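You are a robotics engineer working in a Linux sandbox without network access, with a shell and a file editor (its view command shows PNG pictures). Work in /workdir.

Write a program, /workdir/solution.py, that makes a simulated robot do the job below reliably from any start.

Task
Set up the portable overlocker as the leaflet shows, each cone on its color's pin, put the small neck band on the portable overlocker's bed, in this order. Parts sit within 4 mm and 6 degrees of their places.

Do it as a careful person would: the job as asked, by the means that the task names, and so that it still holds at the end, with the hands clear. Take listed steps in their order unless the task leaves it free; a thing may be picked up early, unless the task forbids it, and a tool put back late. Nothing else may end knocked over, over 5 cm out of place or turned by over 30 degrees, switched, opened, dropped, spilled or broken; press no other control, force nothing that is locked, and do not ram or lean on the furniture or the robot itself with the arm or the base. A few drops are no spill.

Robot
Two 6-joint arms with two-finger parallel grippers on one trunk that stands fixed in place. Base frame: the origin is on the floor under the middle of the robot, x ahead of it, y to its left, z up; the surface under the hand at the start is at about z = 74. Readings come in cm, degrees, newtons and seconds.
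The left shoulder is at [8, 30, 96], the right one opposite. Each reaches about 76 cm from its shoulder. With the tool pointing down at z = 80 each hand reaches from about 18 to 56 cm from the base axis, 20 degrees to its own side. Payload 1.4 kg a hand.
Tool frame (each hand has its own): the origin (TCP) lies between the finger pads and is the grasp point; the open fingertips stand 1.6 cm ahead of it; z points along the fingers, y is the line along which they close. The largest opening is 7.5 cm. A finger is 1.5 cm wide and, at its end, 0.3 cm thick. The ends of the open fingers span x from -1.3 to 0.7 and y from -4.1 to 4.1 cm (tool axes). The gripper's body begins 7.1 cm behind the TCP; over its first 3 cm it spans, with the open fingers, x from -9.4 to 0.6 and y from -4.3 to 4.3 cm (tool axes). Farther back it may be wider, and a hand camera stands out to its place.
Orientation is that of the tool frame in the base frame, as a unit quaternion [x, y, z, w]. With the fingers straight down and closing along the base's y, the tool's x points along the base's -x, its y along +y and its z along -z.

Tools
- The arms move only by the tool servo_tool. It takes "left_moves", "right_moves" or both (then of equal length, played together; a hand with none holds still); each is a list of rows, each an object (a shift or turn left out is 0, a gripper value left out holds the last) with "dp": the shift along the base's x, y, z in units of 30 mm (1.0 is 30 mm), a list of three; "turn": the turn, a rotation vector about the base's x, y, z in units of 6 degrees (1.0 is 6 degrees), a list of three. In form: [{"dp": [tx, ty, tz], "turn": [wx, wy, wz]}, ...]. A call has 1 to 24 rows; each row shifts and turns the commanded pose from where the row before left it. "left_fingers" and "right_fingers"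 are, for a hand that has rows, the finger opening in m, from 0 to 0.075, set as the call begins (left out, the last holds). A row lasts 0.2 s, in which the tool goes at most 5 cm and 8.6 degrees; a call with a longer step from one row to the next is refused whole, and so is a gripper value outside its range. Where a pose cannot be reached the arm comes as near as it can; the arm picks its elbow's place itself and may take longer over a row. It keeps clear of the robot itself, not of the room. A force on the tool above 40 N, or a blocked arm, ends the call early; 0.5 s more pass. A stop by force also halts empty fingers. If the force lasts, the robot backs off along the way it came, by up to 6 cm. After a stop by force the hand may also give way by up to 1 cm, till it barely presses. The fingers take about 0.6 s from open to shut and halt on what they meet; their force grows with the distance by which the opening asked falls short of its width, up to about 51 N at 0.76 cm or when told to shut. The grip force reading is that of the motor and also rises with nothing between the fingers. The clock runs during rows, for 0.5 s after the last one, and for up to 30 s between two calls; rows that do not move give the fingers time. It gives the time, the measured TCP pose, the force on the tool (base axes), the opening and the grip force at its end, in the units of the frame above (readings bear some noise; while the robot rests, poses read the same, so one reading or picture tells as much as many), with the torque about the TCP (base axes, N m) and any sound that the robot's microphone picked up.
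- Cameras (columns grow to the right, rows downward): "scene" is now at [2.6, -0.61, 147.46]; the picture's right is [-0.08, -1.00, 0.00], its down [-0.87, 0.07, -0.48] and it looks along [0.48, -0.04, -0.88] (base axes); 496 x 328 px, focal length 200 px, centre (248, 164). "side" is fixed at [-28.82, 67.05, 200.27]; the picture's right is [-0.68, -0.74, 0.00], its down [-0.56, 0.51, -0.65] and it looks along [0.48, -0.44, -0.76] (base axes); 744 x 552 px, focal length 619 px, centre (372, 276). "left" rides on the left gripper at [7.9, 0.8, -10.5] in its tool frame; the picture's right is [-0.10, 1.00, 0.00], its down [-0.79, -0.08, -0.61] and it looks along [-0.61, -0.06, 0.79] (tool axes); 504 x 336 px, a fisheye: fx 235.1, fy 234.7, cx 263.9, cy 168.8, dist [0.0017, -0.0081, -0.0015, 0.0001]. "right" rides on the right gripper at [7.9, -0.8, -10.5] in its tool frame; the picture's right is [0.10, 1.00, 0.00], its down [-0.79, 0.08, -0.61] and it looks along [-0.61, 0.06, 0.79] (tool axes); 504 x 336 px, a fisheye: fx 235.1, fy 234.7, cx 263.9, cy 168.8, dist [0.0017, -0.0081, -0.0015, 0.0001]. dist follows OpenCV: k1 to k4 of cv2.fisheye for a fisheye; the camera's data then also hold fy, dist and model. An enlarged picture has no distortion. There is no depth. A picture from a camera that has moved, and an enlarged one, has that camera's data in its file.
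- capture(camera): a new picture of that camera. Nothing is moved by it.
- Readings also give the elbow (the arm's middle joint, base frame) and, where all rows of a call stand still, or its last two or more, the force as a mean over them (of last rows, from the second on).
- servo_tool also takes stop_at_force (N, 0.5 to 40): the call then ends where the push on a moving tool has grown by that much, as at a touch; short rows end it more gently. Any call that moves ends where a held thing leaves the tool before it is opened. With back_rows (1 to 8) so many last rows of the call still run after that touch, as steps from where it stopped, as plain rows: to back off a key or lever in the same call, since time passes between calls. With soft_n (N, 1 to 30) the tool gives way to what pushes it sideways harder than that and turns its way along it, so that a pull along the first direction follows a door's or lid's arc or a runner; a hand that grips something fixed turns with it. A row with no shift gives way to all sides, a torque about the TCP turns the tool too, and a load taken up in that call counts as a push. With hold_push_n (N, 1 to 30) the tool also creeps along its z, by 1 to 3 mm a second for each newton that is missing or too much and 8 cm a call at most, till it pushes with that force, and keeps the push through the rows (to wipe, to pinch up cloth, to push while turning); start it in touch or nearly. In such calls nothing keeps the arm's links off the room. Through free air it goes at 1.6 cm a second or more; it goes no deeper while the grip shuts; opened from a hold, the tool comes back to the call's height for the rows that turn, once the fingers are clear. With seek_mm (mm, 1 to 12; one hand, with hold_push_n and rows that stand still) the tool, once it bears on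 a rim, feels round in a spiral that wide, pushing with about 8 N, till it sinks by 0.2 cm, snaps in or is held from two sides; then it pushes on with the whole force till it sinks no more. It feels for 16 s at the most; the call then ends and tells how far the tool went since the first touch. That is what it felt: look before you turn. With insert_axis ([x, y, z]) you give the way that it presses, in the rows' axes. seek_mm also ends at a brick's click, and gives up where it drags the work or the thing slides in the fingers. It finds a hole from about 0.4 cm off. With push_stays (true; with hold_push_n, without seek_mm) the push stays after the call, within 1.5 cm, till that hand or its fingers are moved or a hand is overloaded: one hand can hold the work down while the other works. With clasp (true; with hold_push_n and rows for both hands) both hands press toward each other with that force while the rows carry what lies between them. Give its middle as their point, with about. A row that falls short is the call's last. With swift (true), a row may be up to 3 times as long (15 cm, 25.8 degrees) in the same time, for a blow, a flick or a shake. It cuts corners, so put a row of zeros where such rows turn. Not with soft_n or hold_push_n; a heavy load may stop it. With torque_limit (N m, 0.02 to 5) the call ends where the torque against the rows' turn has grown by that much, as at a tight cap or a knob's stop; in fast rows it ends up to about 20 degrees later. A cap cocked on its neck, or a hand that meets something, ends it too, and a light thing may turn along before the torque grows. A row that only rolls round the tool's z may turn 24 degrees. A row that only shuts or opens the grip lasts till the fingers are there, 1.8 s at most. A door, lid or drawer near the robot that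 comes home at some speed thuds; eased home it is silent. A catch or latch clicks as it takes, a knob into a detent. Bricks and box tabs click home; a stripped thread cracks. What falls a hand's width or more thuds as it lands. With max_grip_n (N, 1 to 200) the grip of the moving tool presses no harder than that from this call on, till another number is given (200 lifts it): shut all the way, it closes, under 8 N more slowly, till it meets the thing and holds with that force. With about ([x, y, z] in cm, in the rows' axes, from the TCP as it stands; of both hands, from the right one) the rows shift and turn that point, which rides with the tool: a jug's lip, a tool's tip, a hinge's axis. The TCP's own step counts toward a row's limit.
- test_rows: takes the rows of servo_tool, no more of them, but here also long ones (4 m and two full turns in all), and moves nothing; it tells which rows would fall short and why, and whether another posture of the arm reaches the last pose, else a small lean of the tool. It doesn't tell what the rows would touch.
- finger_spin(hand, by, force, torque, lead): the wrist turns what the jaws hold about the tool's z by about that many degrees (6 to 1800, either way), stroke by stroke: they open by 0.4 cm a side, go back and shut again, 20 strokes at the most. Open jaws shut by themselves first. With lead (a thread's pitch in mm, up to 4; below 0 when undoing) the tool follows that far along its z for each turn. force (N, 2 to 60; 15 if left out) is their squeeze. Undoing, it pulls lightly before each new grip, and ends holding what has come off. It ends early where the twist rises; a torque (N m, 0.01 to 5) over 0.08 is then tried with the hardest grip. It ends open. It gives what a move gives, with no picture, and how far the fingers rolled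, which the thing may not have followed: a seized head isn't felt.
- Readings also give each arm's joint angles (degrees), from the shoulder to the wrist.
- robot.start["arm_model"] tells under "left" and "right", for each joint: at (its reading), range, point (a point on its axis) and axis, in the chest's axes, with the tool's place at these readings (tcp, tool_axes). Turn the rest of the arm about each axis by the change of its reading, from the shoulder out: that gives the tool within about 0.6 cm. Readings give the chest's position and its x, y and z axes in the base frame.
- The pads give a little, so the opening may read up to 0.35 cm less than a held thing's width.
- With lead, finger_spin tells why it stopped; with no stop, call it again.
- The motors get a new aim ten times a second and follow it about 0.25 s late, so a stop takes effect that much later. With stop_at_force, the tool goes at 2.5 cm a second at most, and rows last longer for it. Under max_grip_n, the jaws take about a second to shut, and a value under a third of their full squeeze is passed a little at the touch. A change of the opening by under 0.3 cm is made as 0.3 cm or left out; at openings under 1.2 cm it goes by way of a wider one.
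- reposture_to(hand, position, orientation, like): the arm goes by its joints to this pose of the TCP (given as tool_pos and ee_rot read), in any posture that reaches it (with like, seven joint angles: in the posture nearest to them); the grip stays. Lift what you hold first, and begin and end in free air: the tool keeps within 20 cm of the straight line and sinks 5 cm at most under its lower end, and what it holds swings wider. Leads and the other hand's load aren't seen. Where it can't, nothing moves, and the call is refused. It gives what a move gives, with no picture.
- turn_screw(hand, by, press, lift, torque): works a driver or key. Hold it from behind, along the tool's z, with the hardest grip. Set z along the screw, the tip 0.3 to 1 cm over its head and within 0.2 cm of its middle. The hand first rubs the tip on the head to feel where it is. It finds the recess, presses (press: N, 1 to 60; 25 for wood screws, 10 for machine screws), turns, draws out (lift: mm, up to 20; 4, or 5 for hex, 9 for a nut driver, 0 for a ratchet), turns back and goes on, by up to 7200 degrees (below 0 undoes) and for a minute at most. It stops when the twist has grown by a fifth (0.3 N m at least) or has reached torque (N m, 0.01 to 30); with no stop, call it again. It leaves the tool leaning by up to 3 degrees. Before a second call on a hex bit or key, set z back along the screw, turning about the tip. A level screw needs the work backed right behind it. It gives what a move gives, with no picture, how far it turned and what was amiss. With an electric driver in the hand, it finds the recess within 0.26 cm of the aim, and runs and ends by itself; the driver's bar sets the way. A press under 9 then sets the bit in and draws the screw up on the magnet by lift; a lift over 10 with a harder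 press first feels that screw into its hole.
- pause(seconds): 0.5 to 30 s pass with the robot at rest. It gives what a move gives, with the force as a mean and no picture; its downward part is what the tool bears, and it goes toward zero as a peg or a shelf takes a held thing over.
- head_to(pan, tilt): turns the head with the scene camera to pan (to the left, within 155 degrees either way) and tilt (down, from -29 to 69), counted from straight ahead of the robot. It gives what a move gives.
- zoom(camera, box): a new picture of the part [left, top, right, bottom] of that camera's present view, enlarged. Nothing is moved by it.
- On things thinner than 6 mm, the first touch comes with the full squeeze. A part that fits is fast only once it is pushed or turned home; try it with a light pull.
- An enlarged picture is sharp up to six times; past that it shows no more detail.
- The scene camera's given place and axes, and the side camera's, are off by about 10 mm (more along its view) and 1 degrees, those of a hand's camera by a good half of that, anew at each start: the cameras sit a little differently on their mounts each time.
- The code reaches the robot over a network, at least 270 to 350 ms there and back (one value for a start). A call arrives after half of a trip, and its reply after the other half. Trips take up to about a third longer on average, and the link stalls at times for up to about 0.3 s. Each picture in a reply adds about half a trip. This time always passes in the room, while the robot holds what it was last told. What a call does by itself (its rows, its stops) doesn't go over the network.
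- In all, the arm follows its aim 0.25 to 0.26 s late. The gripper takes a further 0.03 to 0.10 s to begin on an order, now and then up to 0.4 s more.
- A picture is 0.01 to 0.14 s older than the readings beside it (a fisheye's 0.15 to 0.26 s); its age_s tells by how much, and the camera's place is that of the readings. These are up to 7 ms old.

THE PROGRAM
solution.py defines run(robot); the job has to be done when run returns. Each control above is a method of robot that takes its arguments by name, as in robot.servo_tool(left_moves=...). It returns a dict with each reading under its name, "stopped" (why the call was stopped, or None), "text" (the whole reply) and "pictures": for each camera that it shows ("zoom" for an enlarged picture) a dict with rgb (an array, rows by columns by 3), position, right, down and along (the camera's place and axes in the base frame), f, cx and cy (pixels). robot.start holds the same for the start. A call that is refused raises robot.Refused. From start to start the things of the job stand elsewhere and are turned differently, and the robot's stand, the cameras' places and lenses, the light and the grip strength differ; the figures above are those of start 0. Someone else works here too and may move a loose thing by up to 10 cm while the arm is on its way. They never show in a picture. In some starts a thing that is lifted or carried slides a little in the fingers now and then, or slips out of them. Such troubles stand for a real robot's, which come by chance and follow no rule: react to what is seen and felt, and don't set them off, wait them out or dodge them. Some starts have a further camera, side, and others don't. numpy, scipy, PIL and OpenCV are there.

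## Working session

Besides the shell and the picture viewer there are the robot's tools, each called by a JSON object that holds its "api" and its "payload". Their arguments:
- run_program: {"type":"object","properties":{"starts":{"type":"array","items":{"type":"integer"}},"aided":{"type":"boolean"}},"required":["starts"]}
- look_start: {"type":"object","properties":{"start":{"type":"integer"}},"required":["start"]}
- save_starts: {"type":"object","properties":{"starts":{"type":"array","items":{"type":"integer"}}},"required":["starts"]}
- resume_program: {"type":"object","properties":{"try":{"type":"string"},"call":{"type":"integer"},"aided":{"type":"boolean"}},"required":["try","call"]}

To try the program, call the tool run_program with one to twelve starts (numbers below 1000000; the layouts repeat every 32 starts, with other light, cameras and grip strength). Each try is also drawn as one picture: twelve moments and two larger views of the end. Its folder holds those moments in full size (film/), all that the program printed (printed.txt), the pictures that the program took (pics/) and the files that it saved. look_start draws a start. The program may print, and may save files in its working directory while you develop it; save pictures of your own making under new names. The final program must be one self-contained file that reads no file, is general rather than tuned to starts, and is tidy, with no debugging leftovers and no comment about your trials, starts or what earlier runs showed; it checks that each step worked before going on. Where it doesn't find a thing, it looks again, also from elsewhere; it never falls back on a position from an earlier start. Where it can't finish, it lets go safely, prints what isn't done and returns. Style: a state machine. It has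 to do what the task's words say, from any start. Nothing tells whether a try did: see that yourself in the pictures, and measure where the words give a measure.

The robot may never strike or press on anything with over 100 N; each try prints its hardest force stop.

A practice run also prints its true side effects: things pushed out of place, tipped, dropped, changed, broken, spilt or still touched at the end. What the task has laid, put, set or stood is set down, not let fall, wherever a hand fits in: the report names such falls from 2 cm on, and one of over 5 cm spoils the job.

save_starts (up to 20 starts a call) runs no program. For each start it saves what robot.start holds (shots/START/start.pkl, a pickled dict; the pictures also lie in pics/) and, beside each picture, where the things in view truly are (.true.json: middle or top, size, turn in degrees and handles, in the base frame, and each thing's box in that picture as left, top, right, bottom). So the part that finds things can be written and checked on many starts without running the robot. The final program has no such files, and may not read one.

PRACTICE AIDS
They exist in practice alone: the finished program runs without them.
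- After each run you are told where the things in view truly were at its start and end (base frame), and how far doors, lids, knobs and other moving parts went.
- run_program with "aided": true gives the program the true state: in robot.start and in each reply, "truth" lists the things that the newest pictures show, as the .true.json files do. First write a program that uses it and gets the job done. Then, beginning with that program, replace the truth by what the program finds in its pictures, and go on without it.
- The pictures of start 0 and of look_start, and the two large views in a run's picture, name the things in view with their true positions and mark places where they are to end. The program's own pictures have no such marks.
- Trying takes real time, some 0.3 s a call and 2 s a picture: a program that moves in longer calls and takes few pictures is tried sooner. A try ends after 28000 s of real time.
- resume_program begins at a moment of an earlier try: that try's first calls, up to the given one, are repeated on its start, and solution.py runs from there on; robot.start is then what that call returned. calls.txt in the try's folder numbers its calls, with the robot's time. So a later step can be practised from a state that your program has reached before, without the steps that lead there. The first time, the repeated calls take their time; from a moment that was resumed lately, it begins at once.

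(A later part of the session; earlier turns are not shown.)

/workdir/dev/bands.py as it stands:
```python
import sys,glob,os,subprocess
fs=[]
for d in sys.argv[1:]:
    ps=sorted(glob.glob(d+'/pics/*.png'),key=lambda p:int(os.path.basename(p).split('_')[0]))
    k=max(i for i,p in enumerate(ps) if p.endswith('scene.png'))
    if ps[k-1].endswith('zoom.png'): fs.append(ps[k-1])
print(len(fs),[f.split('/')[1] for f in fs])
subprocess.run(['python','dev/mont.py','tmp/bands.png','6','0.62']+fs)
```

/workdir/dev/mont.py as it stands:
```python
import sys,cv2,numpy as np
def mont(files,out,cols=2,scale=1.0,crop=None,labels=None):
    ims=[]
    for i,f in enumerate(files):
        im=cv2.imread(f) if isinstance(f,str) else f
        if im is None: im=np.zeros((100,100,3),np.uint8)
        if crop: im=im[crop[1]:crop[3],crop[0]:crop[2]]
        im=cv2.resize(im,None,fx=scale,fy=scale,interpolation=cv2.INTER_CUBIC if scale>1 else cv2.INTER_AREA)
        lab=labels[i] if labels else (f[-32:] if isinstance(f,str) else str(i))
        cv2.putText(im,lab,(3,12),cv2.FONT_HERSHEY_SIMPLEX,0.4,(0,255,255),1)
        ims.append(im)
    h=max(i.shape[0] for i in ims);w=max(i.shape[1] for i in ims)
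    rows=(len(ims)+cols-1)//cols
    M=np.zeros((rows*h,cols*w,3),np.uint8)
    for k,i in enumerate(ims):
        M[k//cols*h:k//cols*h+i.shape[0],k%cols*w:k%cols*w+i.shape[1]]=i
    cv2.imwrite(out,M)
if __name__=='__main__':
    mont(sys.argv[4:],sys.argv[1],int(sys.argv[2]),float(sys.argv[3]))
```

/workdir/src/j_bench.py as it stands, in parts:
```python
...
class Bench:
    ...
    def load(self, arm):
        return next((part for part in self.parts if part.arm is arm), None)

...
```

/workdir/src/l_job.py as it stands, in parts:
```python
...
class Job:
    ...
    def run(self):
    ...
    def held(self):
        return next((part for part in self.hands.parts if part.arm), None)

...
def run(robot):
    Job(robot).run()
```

```bash
cd /workdir && python - <<'E'
import json
for t in json.load(open('shots/0/pics/000_side.true.json'))['things']:
    print(t)
E
cat src/e_arm.py | sed -n 1,5p; cat src/i_robot.py
```

```text
{'name': 'cone holder', 'centre': [27.5, 32.8, 76.5], 'size': [4.8, 4.6, 3.4], 'yaw': 90.0, 'tilt': 0, 'foot_top_z': [74.8, 78.2], 'box': [302, 419, 324, 441]}
{'name': 'thread cone', 'centre': [51.5, 24.0, 80.4], 'size': [5.7, 5.4, 11.3], 'yaw': 90.0, 'tilt': 0, 'foot_top_z': [74.8, 86.1], 'box': [272, 336, 290, 352]}
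{'name': 'cone holder', 'centre': [27.5, 24.2, 76.5], 'size': [4.8, 4.6, 3.4], 'yaw': 90.0, 'tilt': 0, 'foot_top_z': [74.8, 78.2], 'box': [332, 396, 353, 418]}
{'name': 'thread cone', 'centre': [42.5, 33.0, 80.4], 'size': [5.7, 5.4, 11.3], 'yaw': 90.0, 'tilt': 0, 'foot_top_z': [74.8, 86.1], 'box': [258, 358, 284, 398]}
{'name': 'cone holder', 'centre': [25.2, 41.8, 75.7], 'size': [4.8, 4.6, 3.4], 'yaw': 60.0, 'tilt': 0, 'foot_top_z': [74.0, 77.4], 'box': [276, 453, 299, 477]}
{'name': 'thread cone', 'centre': [56.0, 32.2, 80.4], 'size': [5.7, 5.4, 11.3], 'yaw': -167.0, 'tilt': 0, 'foot_top_z': [74.8, 86.1], 'box': [227, 320, 252, 360]}
{'name': 'cone holder', 'centre': [34.5, 24.2, 76.5], 'size': [4.8, 4.6, 3.4], 'yaw': 90.0, 'tilt': 0, 'foot_top_z': [74.8, 78.2], 'box': [313, 376, 333, 398]}
{'name': 'thread cone', 'centre': [42.5, 24.0, 80.4], 'size': [5.7, 5.4, 11.3], 'yaw': 90.0, 'tilt': 0, 'foot_top_z': [74.8, 86.1], 'box': [290, 337, 314, 375]}
{'name': 'thread tree', 'centre': [52.1, -41.1, 89.0], 'size': [26.4, 1.5, 28.4], 'yaw': 4.0, 'tilt': 1, 'foot_top_z': [74.8, 103.2], 'box': [426, 121, 509, 214]}
{'name': 'bed extension', 'centre': [51.0, -26.2, 78.4], 'size': [5.5, 19.2, 7.3], 'yaw': -86.0, 'tilt': 0, 'foot_top_z': [74.8, 82.1], 'box': [393, 209, 458, 268]}
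{'name': 'trim catcher', 'centre': [51.6, -34.4, 76.8], 'size': [11.0, 4.5, 4.0], 'yaw': 4.0, 'tilt': 0, 'foot_top_z': [74.8, 78.8], 'box': [423, 210, 461, 240]}
{'name': 'small neck band', 'centre': [31.5, -29.3, 74.2], 'corners': [[28.3, -20.7, 74.1], [28.0, -37.2, 74.1], [34.9, -37.2, 74.2], [34.9, -20.7, 74.1]], 'top_z': 74.3, 'own_corners': [[28.0, -37.2, 74.1], [34.6, -37.3, 74.1], [34.9, -37.2, 74.2], [28.3, -37.2, 74.3]], 'lies_open': 0.55, 'box': [452, 260, 511, 305]}
{'name': "portable overlocker's bed", 'top': [31.7, -3.3, 83.5], 'size': [11.2, 20.0], 'yaw': 0.0}
{'name': 'cone board', 'centre': [40.0, 28.5, 75.1], 'size': [15.5, 33.0, 2.2], 'yaw': -90.0, 'tilt': 0, 'foot_top_z': [74.0, 76.2], 'box': [228, 345, 355, 455]}
{'name': 'fittings board', 'centre': [51.5, -33.4, 76.0], 'size': [21.0, 21.0, 4.0], 'yaw': -86.0, 'tilt': 0, 'foot_top_z': [74.0, 78.0], 'box': [413, 205, 490, 274]}
{'name': 'grey cardigan', 'centre': [54.5, 50.9, 76.8], 'corners': [[47.0, 44.2, 74.5], [60.9, 42.4, 74.3], [61.3, 54.1, 74.8], [45.9, 54.7, 77.6]], 'top_z': 83.2, 'own_corners': [[55.3, 58.3, 74.3], [61.5, 43.0, 74.3], [54.4, 45.4, 74.5], [48.8, 51.1, 74.2]], 'lies_open': 0.16, 'neck': [60.3, 53.6, 74.2], 'box': [144, 361, 222, 432]}


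# --------------------------------------------------------------------------- the arms' build

# Joints: azimuth, shoulder, elbow, wrist pitch, wrist yaw, roll.


# --------------------------------------------------------------------------- driving the robot

STILL = {'dp': [0, 0, 0]}
MAX_ROWS = 24
GUARD = 25  # N; a force that the joints' friction does not feign
CREEP = 0.04  # cm a row for each newton of push
PANORAMA_SCALE = 3


class Setback(Exception):
    """A step did not work as planned."""


def row_of(twist):
    return {'dp': [float(v) / 3 for v in twist[:3]], 'turn': [float(v) / 6 for v in twist[3:]]}


def exposed_like(whole, tile):
    """The pixels of an enlarged picture, made as bright as they are in the whole one."""
    rgb, scale = np.asarray(tile['rgb'], np.float32), tile['f'] / whole.f[0]
    warp = np.c_[scale * np.eye(2), np.array([tile['cx'], tile['cy']]) - 0.5 - scale * whole.c]
    model = cv2.warpAffine(whole.image, warp, rgb.shape[1::-1], borderMode=cv2.BORDER_REPLICATE)
    wanted, present = (cv2.GaussianBlur(image.mean(2), (0, 0), 25) + 1 for image in (model, rgb))
    return np.clip(rgb * (wanted / present)[..., None], 0, 255).astype(np.uint8)


class Arm(Reach):
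    """An arm with its gripper and camera."""

    def __init__(self, rig, name, side):
        super().__init__(side)
        self.rig, self.name, self.joints = rig, name, None
        self.note(rig.robot.start)
        self.mount = self.given_mount = self.reading.inv() @ Picture(rig.robot.start['pictures'][name]).given
        self.white, self.calibrated = None, False
        self.exit = None  # the pose to which the hand draws back from close quarters

    def note(self, reply):
        """Takes over the readings; what was learnt of the last posture fades as the arm leaves it."""
        turn = Rotation.from_quat(reply[self.name + '_ee_rot']).as_matrix()
        self.reading = Pose(reply[self.name + '_tool_pos'], turn)
        self.opening = reply[self.name + '_opening']
        before, self.joints = self.joints, joints_for(self.side, self.reading.p, self.reading.R)[0][0]
        if before is not None and norm(self.joints - before) > 0.15:
            fading = np.ones(len(self.errors))
            fading[-6:] = 0.97 * np.exp(-norm(self.joints - before) / 30)
            self.errors = self.errors * fading
            self.doubt = self.doubt * np.outer(fading, fading) + np.diag(1 - fading ** 2)

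    @property
    def modes(self):
        return Posture(self.side, self.joints).error_modes()[0]

    @property
    def tool(self):
        return self.reading.moved(self.modes @ self.errors)

    def bodies(self):
        """The hand, and the links with the camera, where they are now."""
        centres, radii = self.balls(self.joints, self.opening)
        chosen = np.r_[:len(LINK_RADII), -5:0]
        return [Body(hand_shapes(round(self.opening, 1)), self.tool), Body([Balls(centres[0, chosen], radii[chosen])])]

    def send(self, rows, opening=None, **options):
        if opening is not None:
            options[self.name + '_fingers'] = float(np.clip(opening, 0, MAX_OPENING)) / 100
        return self.rig.call('servo_tool', **{self.name + '_moves': rows}, **options)

    def fingers(self, opening, **options):
        return self.send([STILL] * 3, opening, **options)

    def follow(self, path, speed):
        """Runs along joint waypoints at about speed cm a row, slower at ends and bends; tells if the hand arrived."""
        fine = np.vstack([a + np.outer(np.arange(50) / 50, b - a) for a, b in zip(path, path[1:])] + [path[-1]])
        posture = Posture(self.side, fine)
        turns = np.linalg.norm(spin_of(posture.R[1:] @ posture.R[:-1].transpose(0, 2, 1)), axis=1)
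        shifts, bending = np.linalg.norm(np.diff(posture.p, axis=0), axis=1), np.abs(np.diff(fine[:, :3], axis=0)).max(1)
        steps = np.max([shifts, turns / 2, bending / 1.8], axis=0) / speed
        done = np.cumsum(steps) - steps / 2
        legs = np.diff(posture.p[::50], axis=0)
        bends = [done[50 * k] for k in range(1, len(legs)) if angle_between(legs[k - 1], legs[k]) > 40]
        steps = steps / np.clip(np.sqrt(np.abs(done[:, None] - [0, *bends, steps.sum()]).min(1) / 1.5), 0.35, 1)
        clock = np.r_[0, np.cumsum(steps)]
        ticks = np.linspace(0, clock[-1], int(clock[-1]) + 2)[1:]
        posture = Posture(self.side, np.array([np.interp(ticks, clock, column) for column in fine.T]).T)
        poses = [Pose(p, R) for p, R in zip(posture.p, posture.R)]
        for batch in np.array_split(np.arange(len(poses)), -(-len(poses) // MAX_ROWS)):
            stops = [self.reading] + [poses[k] for k in batch]
            reply = self.send([row_of(a.twist_to(b)) for a, b in zip(stops, stops[1:])])
            miss = self.reading.twist_to(stops[-1])
            if reply['stopped']:
                reached = np.argmin([norm(pose.p - self.reading.p) for pose in stops])
                self.exit = stops[max(reached - 3, 0)].moved(self.modes @ self.errors)
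            if reply['stopped'] or norm(miss[:3]) > 1.5 or norm(miss[3:]) > 4:
                return False
        return True

    def posture_for(self, target):
        """The joint readings at which the true tool is at the target."""
        joints, room = self.joints_to(target.p[None], target.R[None])
        if room[0] < -2:
            raise Setback('out of reach of the %s arm' % self.name)
        return joints[0]

    def twist_to(self, target):
        """The change of the reading that brings the true tool to the target."""
        posture = Posture(self.side, self.posture_for(target))
        return self.reading.twist_to(Pose(posture.p[0], posture.R[0]))

    def glide(self, target, speed=1.5, **options):
        """Goes straight to the target at speed cm a row."""
        twist = self.twist_to(target)
        count = min(int(max(norm(twist[:3]), norm(twist[3:]) / 2.5) / speed) + 1, MAX_ROWS)
        return self.send([row_of(twist / count)] * count, **options)

    def settle(self, target):
        """Glides to the target, and again while the hand lies off; tells if it got there."""
        for _ in range(3):
            if self.glide(target, stop_at_force=GUARD)['stopped']:
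                return False
            if norm(self.tool.p - target.p) < 0.2:
                break
        return norm(self.tool.p - target.p) < 0.7

    def creep(self, depth, push):
        """Sinks till the hand bears on something with this push, or by about depth."""
        floor, sunk = self.tool.p[2] - depth, np.inf
        while sunk > 0.1 and self.tool.p[2] > floor:
            before = self.tool.p[2]
            count = int(np.clip((before - floor) / (CREEP * push), 6, MAX_ROWS))
            self.send([STILL] * count, hold_push_n=push, insert_axis=[0, 0, -1])
            sunk = before - self.tool.p[2]

    def picture(self):
        """A picture of the hand's camera, taken when the arm has come to rest."""
        place = self.reading(self.given_mount.p)
        for _ in range(4):
            picture = Picture(self.rig.call('capture', camera=self.name)['pictures'][self.name], self.white)
            if norm(picture.given.p - place) < 0.08:
                break
            place = picture.given.p
            self.rig.call('pause', seconds=0.5)
        picture.blockers = [self.bodies()[0], *self.rig.other(self).bodies()]
        self.place(picture)
        return picture

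    def close_up(self, picture, point, half):
        """An enlargement round a point of the picture that was just taken."""
        centre = np.clip(picture.project(point), half, np.array(picture.free.shape[::-1]) - half)
        enlarged = Picture(self.rig.enlarged(self.name, centre - half, 2 * half), picture.white)
        enlarged.blockers = list(picture.blockers)
        self.place(enlarged)
        return enlarged

    def place(self, picture):
        """Gives a picture that was taken in the present posture its true place."""
        picture.pose = (picture.given @ self.given_mount.inv()).moved(self.modes @ self.errors) @ self.mount
        picture.blockers[0] = self.bodies()[0]

    def find_mount(self, picture):
        """Finds from the fingers' outline where the camera truly sits; tells how well that fitted."""
        picture.pose, blockers, picture.blockers = self.given_mount, picture.blockers, []
        fit = fit_pose(Body(finger_edges(self.opening)), [picture], spread(0.55, 0.4), pivot=self.given_mount.p)
        picture.blockers = blockers
        return fit.quality, fit.pose.inv() @ self.given_mount

    def learn(self, picture, landmark, others):
        """Corrects the error modes by how a body of known place lies in the hand's picture; a poor fit widens the doubt."""
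        modes, tool, best, needed = self.modes, self.tool, None, 0.3
        for doubt in (self.doubt, self.doubt + 0.08 * np.eye(len(self.doubt))):
            span = modes @ doubt @ modes.T
            unsure = np.trace(span[:3, :3]) > 0.15 or np.trace(span[3:, 3:]) > 0.8
            fit = fit_pose(landmark, [picture], span, others, tool.p, search=unsure)
            if fit.quality > needed and fit.agreed > (35 if unsure else 25):
                best = fit, doubt, span
            if fit.quality > 0.6:
                break
            needed = max(fit.quality + 0.1, 0.35)
        if not best:
            return 0.0
        fit, doubt, span = best
        link = doubt @ modes.T
        self.errors = self.errors + link @ np.linalg.solve(span, tool.twist_to(landmark.pose @ fit.pose.inv() @ tool))
        self.doubt = doubt - link @ fit.information @ np.linalg.solve(np.eye(6) + span @ fit.information, link.T)
        self.place(picture)
        return fit.quality


class Rig:
    """The robot's arms and its scene camera."""

    def __init__(self, robot):
        self.robot = robot
        self.arms = [Arm(self, 'left', 1), Arm(self, 'right', -1)]
        self.askew = Pose()  # the scene camera's true pose in its given one
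        self.view = None  # its last whole picture

    def other(self, arm):
        return self.arms[arm is self.arms[0]]

    def call(self, control, **arguments):
        reply = getattr(self.robot, control)(**arguments)
        if 'left_tool_pos' in reply:
            for arm in self.arms:
                arm.note(reply)
        return reply

    def enlarged(self, camera, corner, size):
        return self.call('zoom', camera=camera, box=[float(v) for v in np.r_[corner, corner + size]])['pictures']['zoom']

    def place(self, picture):
        """Gives a picture of the scene camera its true place, and the arms that stand in its way."""
        picture.pose = picture.given @ self.askew
        picture.blockers = [body for arm in self.arms for body in arm.bodies()]
        return picture

    def close_up(self, point):
        """The scene camera's sharpest picture round a point."""
        size = np.array(self.view.free.shape[::-1])
        corner = np.clip(self.view.project(point) - size / 12, 0, size * 5 / 6)
        return self.place(Picture(self.enlarged('scene', corner, size / 6)))

    def panorama(self, points):
        """One sharp picture of the scene camera that holds these points, put together from enlarged ones."""
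        whole = self.view = self.place(Picture(self.call('capture', camera='scene')['pictures']['scene']))
        pixels, size = whole.project(points), np.array(whole.free.shape[::-1])
        low, high = np.clip(pixels.min(0), 0, size), np.clip(pixels.max(0), 0, size)
        tile = size / PANORAMA_SCALE
        counts = np.clip(np.ceil((high - low) / tile - 0.1), 1, PANORAMA_SCALE).astype(int)
        corner = np.clip((low + high - counts * tile) / 2, 0, size - counts * tile)
        tiles = [[self.enlarged('scene', corner + tile * (column, row), tile) for column in range(counts[0])]
                 for row in range(counts[1])]
        rgb = np.vstack([np.hstack([exposed_like(whole, t) for t in row]) for row in tiles])
        return self.place(Picture({**tiles[0][0], 'rgb': rgb}))
```

{"api": "run_program", "payload": {"starts": [239,240,241,242,243,244]}}

```text
start 239: the program ran to its end; ended at 978 s after 542 calls; force stops 0; side effects: none; picture: runs/088_start239/film.png
truly, at the start (base frame, cm): cone holder middle [32.5, 37.8, 76.5], turned 90.0 degrees; thread cone middle [65.2, 30.8, 79.6], turned -55.0 degrees; cone holder middle [32.5, 29.2, 76.5], turned 90.0 degrees; thread cone middle [47.5, 38.0, 80.4], turned 90.0 degrees; cone holder middle [39.5, 37.8, 76.5], turned 90.0 degrees; thread cone middle [56.5, 38.0, 80.4], turned 90.0 degrees; cone holder middle [39.5, 29.2, 76.5], turned 90.0 degrees; thread cone middle [48.9, 28.4, 80.4], turned 17.0 degrees; thread tree middle [56.9, -35.6, 89.0], turned -7.0 degrees; bed extension middle [58.7, -20.7, 78.4], turned -97.0 degrees; trim catcher middle [57.7, -28.9, 76.8], turned -7.0 degrees; small neck band middle [36.5, -24.3, 74.2], its own corners [[33.0, -32.2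, 74.1], [39.6, -32.3, 74.1], [39.9, -32.2, 74.2], [33.3, -32.2, 74.3]], 55% lying open; portable overlocker's bed top [36.7, 1.7, 83.5], turned 0.0 degrees; fittings board middle [57.8, -27.9, 76.0], turned -97.0 degrees; orange shorts middle [57.5, -49.5, 78.2], its own corners (two of the hem, then the upper outer ends) [[52.7, -46.7, 74.1], [56.1, -55.1, 74.1], [61.3, -51.9, 74.4], [61.2, -47.0, 74.1]], the middle of its top edge [64.9, -47.5, 74.2], 19% lying open; cone board middle [45.0, 33.5, 75.1], turned -90.0 degrees
truly, at the end (base frame, cm): cone holder middle [42.5, 18.6, 79.2], turned 50.0 degrees; thread cone middle [35.8, 18.5, 83.5], turned -75.0 degrees; cone holder middle [35.6, 18.7, 79.2], turned 70.0 degrees; thread cone middle [42.6, 18.6, 83.5], turned 59.0 degrees; cone holder middle [60.0, 18.7, 79.2], turned 69.0 degrees; thread cone middle [52.9, 18.7, 83.5], turned 69.0 degrees; cone holder middle [53.0, 18.7, 79.2], turned 79.0 degrees; thread cone middle [60.1, 18.6, 83.5], turned 7.0 degrees; thread tree middle [47.8, 18.7, 91.7], turned -1.0 degrees; bed extension middle [34.5, 1.7, 79.8], turned 0.0 degrees; trim catcher middle [57.4, -11.1, 77.2], turned 1.0 degrees; small neck band middle [36.9, 0.8, 84.3], its own corners [[32.7, -6.1, 83.6], [39.2, -7.1, 83.6], [39.0, -7.2, 83.7], [32.4, -6.3, 83.8]], 50% lying open; portable overlocker's bed top [36.7, 1.7, 83.5], turned 0.0 degrees
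all done

start 240: the program ran to its end; ended at 1203 s after 693 calls; force stops 0; side effects: none; picture: runs/088_start240/film.png
truly, at the start (base frame, cm): cone holder middle [28.1, 33.5, 76.5], turned 89.0 degrees; thread cone middle [52.0, 24.3, 80.4], turned 89.0 degrees; cone holder middle [28.0, 24.9, 76.5], turned 89.0 degrees; thread cone middle [47.3, 35.5, 80.4], turned 49.0 degrees; cone holder middle [35.1, 38.1, 76.2], turned 60.0 degrees; thread cone middle [63.4, 39.0, 76.3], turned 128.0 degrees; cone holder middle [35.0, 24.8, 76.5], turned 89.0 degrees; thread cone middle [43.0, 24.5, 80.4], turned 89.0 degrees; thread tree middle [52.4, -41.4, 89.0], turned -2.0 degrees; bed extension middle [52.8, -26.5, 78.4], turned -92.0 degrees; trim catcher middle [52.6, -34.7, 76.8], turned -2.0 degrees; small neck band middle [31.5, -29.3, 74.2], its own corners [[28.0, -37.2, 74.1], [34.6, -37.3, 74.1], [34.9, -37.2, 74.2], [28.3, -37.2, 74.3]], 55% lying open; portable overlocker's bed top [31.5, -1.8, 83.5], turned -1.0 degrees; cone board middle [40.5, 29.0, 75.1], turned -91.0 degrees; fittings board middle [52.6, -33.7, 76.0], turned -92.0 degrees; grey cardigan middle [54.5, 50.9, 76.8], its own corners (two of the hem, then the upper outer ends) [[55.3, 58.3, 74.3], [61.5, 43.0, 74.3], [54.4, 45.4, 74.5], [48.8, 51.1, 74.2]], the middle of its top edge [60.3, 53.6, 74.2], 16% lying open
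truly, at the end (base frame, cm): cone holder middle [37.7, 15.0, 79.2], turned 50.0 degrees; thread cone middle [30.8, 15.1, 83.5], turned 68.0 degrees; cone holder middle [30.7, 15.3, 79.2], turned 88.0 degrees; thread cone middle [37.7, 15.0, 83.5], turned 21.0 degrees; cone holder middle [55.1, 14.7, 79.2], turned -16.0 degrees; thread cone middle [47.9, 15.0, 83.5], turned 28.0 degrees; cone holder middle [48.0, 14.9, 79.2], turned 77.0 degrees; thread cone middle [55.3, 14.6, 83.5], turned 78.0 degrees; thread tree middle [42.9, 15.0, 91.7], turned -1.0 degrees; bed extension middle [29.4, -1.8, 79.8], turned -1.0 degrees; trim catcher middle [52.0, -15.1, 77.2], turned 179.0 degrees; small neck band middle [31.8, -2.2, 83.8], its own corners [[27.9, -9.8, 83.6], [34.5, -10.3, 83.6], [34.6, -10.2, 83.7], [28.0, -9.9, 83.7]], 54% lying open; portable overlocker's bed top [31.5, -1.8, 83.5], turned -1.0 degrees
setback: the left arm did not arrive
all done

start 241: the program ran to its end; ended at 986 s after 611 calls; force stops 0; side effects: none; picture: runs/088_start241/film.png
truly, at the start (base frame, cm): cone holder middle [27.5, 32.8, 76.5], turned 90.0 degrees; thread cone middle [51.5, 24.0, 80.4], turned 90.0 degrees; cone holder middle [27.5, 24.2, 76.5], turned 90.0 degrees; thread cone middle [44.2, 32.7, 80.4], turned 92.0 degrees; cone holder middle [34.5, 32.8, 76.5], turned 90.0 degrees; thread cone middle [61.6, 25.5, 79.6], turned 144.0 degrees; cone holder middle [34.5, 24.2, 76.5], turned 90.0 degrees; thread cone middle [42.5, 24.0, 80.4], turned 90.0 degrees; thread tree middle [51.7, -40.2, 89.0], turned -9.0 degrees; bed extension middle [54.1, -25.5, 78.4], turned -99.0 degrees; trim catcher middle [52.8, -33.6, 76.8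], turned -9.0 degrees; small neck band middle [31.5, -29.3, 74.2], its own corners [[28.0, -37.2, 74.1], [34.6, -37.3, 74.1], [34.9, -37.2, 74.2], [28.3, -37.2, 74.3]], 55% lying open; portable overlocker's bed top [31.7, -3.3, 83.5], turned 0.0 degrees; cone board middle [40.0, 28.5, 75.1], turned -90.0 degrees; fittings board middle [52.9, -32.6, 76.0], turned -99.0 degrees; grey cardigan middle [54.5, 50.9, 76.8], its own corners (two of the hem, then the upper outer ends) [[55.3, 58.3, 74.3], [61.5, 43.0, 74.3], [54.4, 45.4, 74.5], [48.8, 51.1, 74.2]], the middle of its top edge [60.3, 53.6, 74.2], 16% lying open
truly, at the end (base frame, cm): cone holder middle [30.6, 13.7, 79.2], turned 80.0 degrees; thread cone middle [30.6, 13.6, 83.5], turned 65.0 degrees; cone holder middle [37.5, 13.6, 79.2], turned 88.0 degrees; thread cone middle [37.7, 13.6, 83.5], turned 57.0 degrees; cone holder middle [48.0, 13.7, 79.2], turned 70.0 degrees; thread cone middle [48.1, 13.6, 83.5], turned 128.0 degrees; cone holder middle [55.0, 13.7, 79.2], turned 79.0 degrees; thread cone middle [55.2, 13.6, 83.5], turned 81.0 degrees; thread tree middle [42.7, 13.7, 91.7], turned 0.0 degrees; bed extension middle [29.7, -3.3, 79.8], turned 0.0 degrees; trim catcher middle [52.3, -16.0, 77.2], turned 180.0 degrees; small neck band middle [28.9, -3.3, 84.1], its own corners [[28.9, 4.9, 83.6], [24.6, 2.7, 80.5], [26.9, 4.3, 83.8], [33.4, 4.3, 83.6]], 58% lying open; portable overlocker's bed top [31.7, -3.3, 83.5], turned 0.0 degrees
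all done

start 242: the simulator could not run this start; take another

start 243: the program ran to its end; ended at 965 s after 545 calls; force stops 0; side effects: none; picture: runs/088_start243/film.png
truly, at the start (base frame, cm): cone holder middle [27.5, 32.8, 76.5], turned 90.0 degrees; thread cone middle [50.6, 29.4, 80.4], turned 51.0 degrees; cone holder middle [27.5, 24.2, 76.5], turned 90.0 degrees; thread cone middle [42.5, 33.0, 80.4], turned 90.0 degrees; cone holder middle [26.0, 40.5, 75.7], turned -25.0 degrees; thread cone middle [60.5, 26.9, 79.6], turned 59.0 degrees; cone holder middle [34.5, 24.2, 76.5], turned 90.0 degrees; thread cone middle [42.5, 24.0, 80.4], turned 90.0 degrees; thread tree middle [54.1, -40.5, 89.0], turned 5.0 degrees; bed extension middle [52.9, -25.6, 78.4], turned -85.0 degrees; trim catcher middle [53.5, -33.8, 76.8], turned 5.0 degrees; small neck band middle [31.5, -29.3, 74.2], its own corners [[28.0, -37.2, 74.1], [34.6, -37.3, 74.1], [34.9, -37.2, 74.2], [28.3, -37.2, 74.3]], 55% lying open; portable overlocker's bed top [31.7, -3.3, 83.5], turned 0.0 degrees; cone board middle [40.0, 28.5, 75.1], turned -90.0 degrees; fittings board middle [53.4, -32.8, 76.0], turned -85.0 degrees; grey cardigan middle [54.5, 50.9, 76.8], its own corners (two of the hem, then the upper outer ends) [[55.3, 58.3, 74.3], [61.5, 43.0, 74.3], [54.4, 45.4, 74.5], [48.8, 51.1, 74.2]], the middle of its top edge [60.3, 53.6, 74.2], 16% lying open
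truly, at the end (base frame, cm): cone holder middle [48.0, 13.7, 79.2], turned 66.0 degrees; thread cone middle [30.7, 13.7, 83.5], turned 25.0 degrees; cone holder middle [37.6, 13.7, 79.2], turned 90.0 degrees; thread cone middle [37.6, 13.6, 83.5], turned 54.0 degrees; cone holder middle [30.6, 13.7, 79.2], turned -94.0 degrees; thread cone middle [48.1, 13.6, 83.5], turned 39.0 degrees; cone holder middle [55.0, 13.7, 79.2], turned 80.0 degrees; thread cone middle [55.0, 13.6, 83.5], turned 75.0 degrees; thread tree middle [42.8, 13.7, 91.7], turned 0.0 degrees; bed extension middle [29.7, -3.3, 79.8], turned 0.0 degrees; trim catcher middle [52.4, -16.2, 77.2], turned 0.0 degrees; small neck band middle [30.1, -4.2, 84.2], its own corners [[26.8, -11.9, 83.6], [33.4, -11.7, 83.6], [32.8, -11.9, 83.7], [26.2, -11.6, 83.7]], 50% lying open; portable overlocker's bed top [31.7, -3.3, 83.5], turned 0.0 degrees
all done

start 244: the program ran to its end; ended at 985 s after 546 calls; force stops 0; side effects: none; picture: runs/088_start244/film.png
truly, at the start (base frame, cm): cone holder middle [27.5, 32.8, 76.5], turned 90.0 degrees; thread cone middle [51.5, 24.0, 80.4], turned 90.0 degrees; cone holder middle [27.5, 24.2, 76.5], turned 90.0 degrees; thread cone middle [42.5, 33.0, 80.4], turned 90.0 degrees; cone holder middle [37.4, 41.3, 75.7], turned -141.0 degrees; thread cone middle [59.9, 24.5, 79.6], turned 159.0 degrees; cone holder middle [34.5, 24.2, 76.5], turned 90.0 degrees; thread cone middle [42.5, 24.0, 80.4], turned 90.0 degrees; thread tree middle [51.0, -39.9, 89.0], turned -3.0 degrees; bed extension middle [51.8, -24.9, 78.4], turned -93.0 degrees; trim catcher middle [51.4, -33.1, 76.8], turned -3.0 degrees; small neck band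 middle [31.5, -29.3, 74.2], its own corners [[28.0, -37.2, 74.1], [34.6, -37.3, 74.1], [34.9, -37.2, 74.2], [28.3, -37.2, 74.3]], 55% lying open; portable overlocker's bed top [31.7, -3.3, 83.5], turned 0.0 degrees; cone board middle [40.0, 28.5, 75.1], turned -90.0 degrees; fittings board middle [51.4, -32.1, 76.0], turned -93.0 degrees; grey cardigan middle [54.5, 50.9, 76.8], its own corners (two of the hem, then the upper outer ends) [[55.3, 58.3, 74.3], [61.5, 43.0, 74.3], [54.4, 45.4, 74.5], [48.8, 51.1, 74.2]], the middle of its top edge [60.3, 53.6, 74.2], 16% lying open
truly, at the end (base frame, cm): cone holder middle [37.6, 13.7, 79.2], turned 46.0 degrees; thread cone middle [30.6, 13.5, 83.5], turned 65.0 degrees; cone holder middle [30.6, 13.7, 79.2], turned 89.0 degrees; thread cone middle [37.6, 13.6, 83.5], turned 65.0 degrees; cone holder middle [55.0, 13.7, 79.2], turned -171.0 degrees; thread cone middle [48.1, 13.5, 83.5], turned 143.0 degrees; cone holder middle [48.0, 13.7, 79.2], turned 80.0 degrees; thread cone middle [55.2, 13.6, 83.5], turned 81.0 degrees; thread tree middle [42.7, 13.7, 91.7], turned 0.0 degrees; bed extension middle [29.5, -3.3, 79.8], turned 0.0 degrees; trim catcher middle [52.4, -16.0, 77.2], turned 180.0 degrees; small neck band middle [32.4, -3.8, 83.9], its own corners [[28.5, -11.2, 83.6], [35.1, -11.5, 83.6], [34.7, -11.9, 83.7], [28.1, -11.3, 83.8]], 54% lying open; portable overlocker's bed top [31.7, -3.3, 83.5], turned 0.0 degrees
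all done
```

```bash
cd /workdir && md5sum solution.py && sed -n 1,30p solution.py && echo ---- && grep -n -i -E "open\(|pickle|truth|imwrite|imread|np\.load|debug|trial|earlier|todo|DBG|start [0-9]|print\(" solution.py; awk 'length>130' solution.py | wc -l
```

```text
a3da2d28ca6c19d79c1c26252a7d3143  solution.py
"""Sets up the portable overlocker as its leaflet shows, and lays the small neck band on its bed.

Models of the things are fitted to the cameras' pictures; the overlocker serves as the landmark by which the
arms' errors are learnt. The state machine, Job, is at the end of the file.
"""
from copy import copy
from enum import Enum
from functools import lru_cache, partial
from itertools import islice, product

import cv2
import numpy as np
from scipy.spatial import ConvexHull
from scipy.spatial.distance import cdist
from scipy.spatial.transform import Rotation

X, Y, Z = np.eye(3)


# --------------------------------------------------------------------------- poses (cm, degrees)

def unit(v):
    v = np.asarray(v, float)
    return v / np.maximum(np.linalg.norm(v, axis=-1, keepdims=True), 1e-9)


def norm(v):
    return float(np.linalg.norm(v))


----
2517:        print('not done: the %s still leans by %.1f degrees' % (part.name, part.pose.tilt))
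2630:                print('setback:', trouble)
2634:        print('not done: ' + ', '.join(undone) if undone else 'all done')
2675:        steps = next(todo for stage in self.stages for todo in [[step for step in stage if not step.part]] if todo)
0
```

```bash
cd /workdir && ls runs/088_start241/pics | tail -32; tail -45 runs/088_start241/calls.txt | cut -c1-200; python dev/bands.py runs/088_start239 runs/088_start240 runs/088_start241 runs/088_start243 runs/088_start244
```

```text
624_right.json
624_right.png
626_right.json
626_right.png
628_right.json
628_right.png
630_right.json
630_right.png
636_right.json
636_right.png
638_right.json
638_right.png
641_right.json
641_right.png
644_right.json
644_right.png
654_zoom.json
654_zoom.png
655_scene.json
655_scene.png
656_zoom.json
656_zoom.png
657_zoom.json
657_zoom.png
658_zoom.json
658_zoom.png
659_zoom.json
659_zoom.png
660_zoom.json
660_zoom.png
661_zoom.json
661_zoom.png
567 908.7 s zoom
568 909.2 s zoom
569 909.6 s zoom
570 910.0 s zoom
571 910.6 s zoom
572 911.0 s zoom
573 914.2 s servo_tool
574 918.8 s servo_tool
575 919.1 s capture
576 920.6 s pause
577 921.0 s capture
578 924.0 s servo_tool
579 924.3 s capture
580 925.8 s pause
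581 926.1 s capture
582 928.0 s servo_tool
583 932.8 s servo_tool
584 936.0 s servo_tool
585 939.9 s servo_tool
586 942.3 s servo_tool
587 942.6 s capture
588 944.0 s pause
589 944.3 s capture
590 950.7 s servo_tool
591 955.1 s servo_tool
592 955.3 s capture
593 956.8 s pause
594 957.1 s capture
595 958.6 s servo_tool
596 959.7 s servo_tool
597 960.8 s servo_tool
598 961.9 s servo_tool
599 967.6 s servo_tool
600 972.8 s servo_tool
601 974.6 s servo_tool
602 976.7 s servo_tool
603 982.0 s servo_tool
604 982.3 s zoom
605 982.9 s capture
606 983.3 s zoom
607 983.8 s zoom
608 984.2 s zoom
609 984.6 s zoom
610 985.1 s zoom
611 985.5 s zoom
5 ['088_start239', '088_start240', '088_start241', '088_start243', '088_start244']
```

View /workdir/tmp/bands.png

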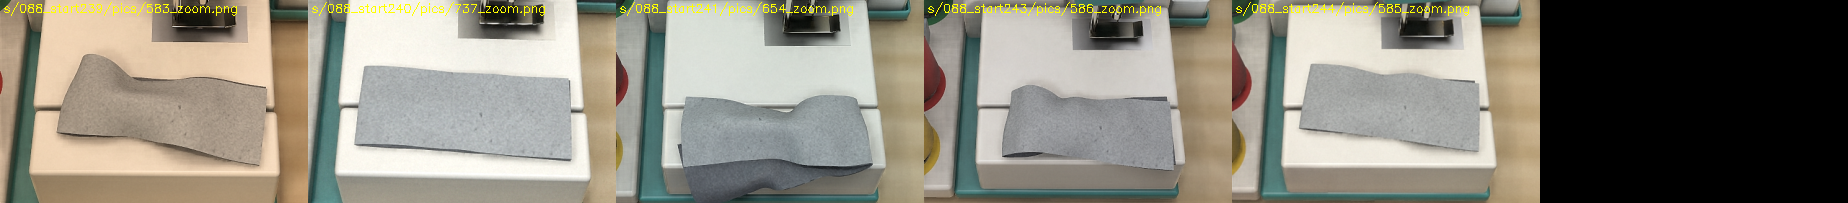

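```bash
cd /workdir && cat > dev/held.py <<'E'
import sys,glob,os,subprocess
fs=[]
for d in sys.argv[1:]:
    ps=sorted(glob.glob(d+'/pics/*.png'),key=lambda p:int(os.path.basename(p).split('_')[0]))
    k=max(i for i,p in enumerate(ps) if p.endswith('scene.png'))
    hs=[p for p in ps[:k] if p.endswith(('right.png','left.png'))]
    fs+= [hs[-5],hs[-3],hs[-1],ps[k-1]]
subprocess.run(['python','dev/mont.py','tmp/held.png','4','0.9']+fs)
E
python dev/held.py runs/088_start241 runs/085_start227 runs/086_start234 runs/086_start233 runs/088_start240
```

```text
(no output)
```

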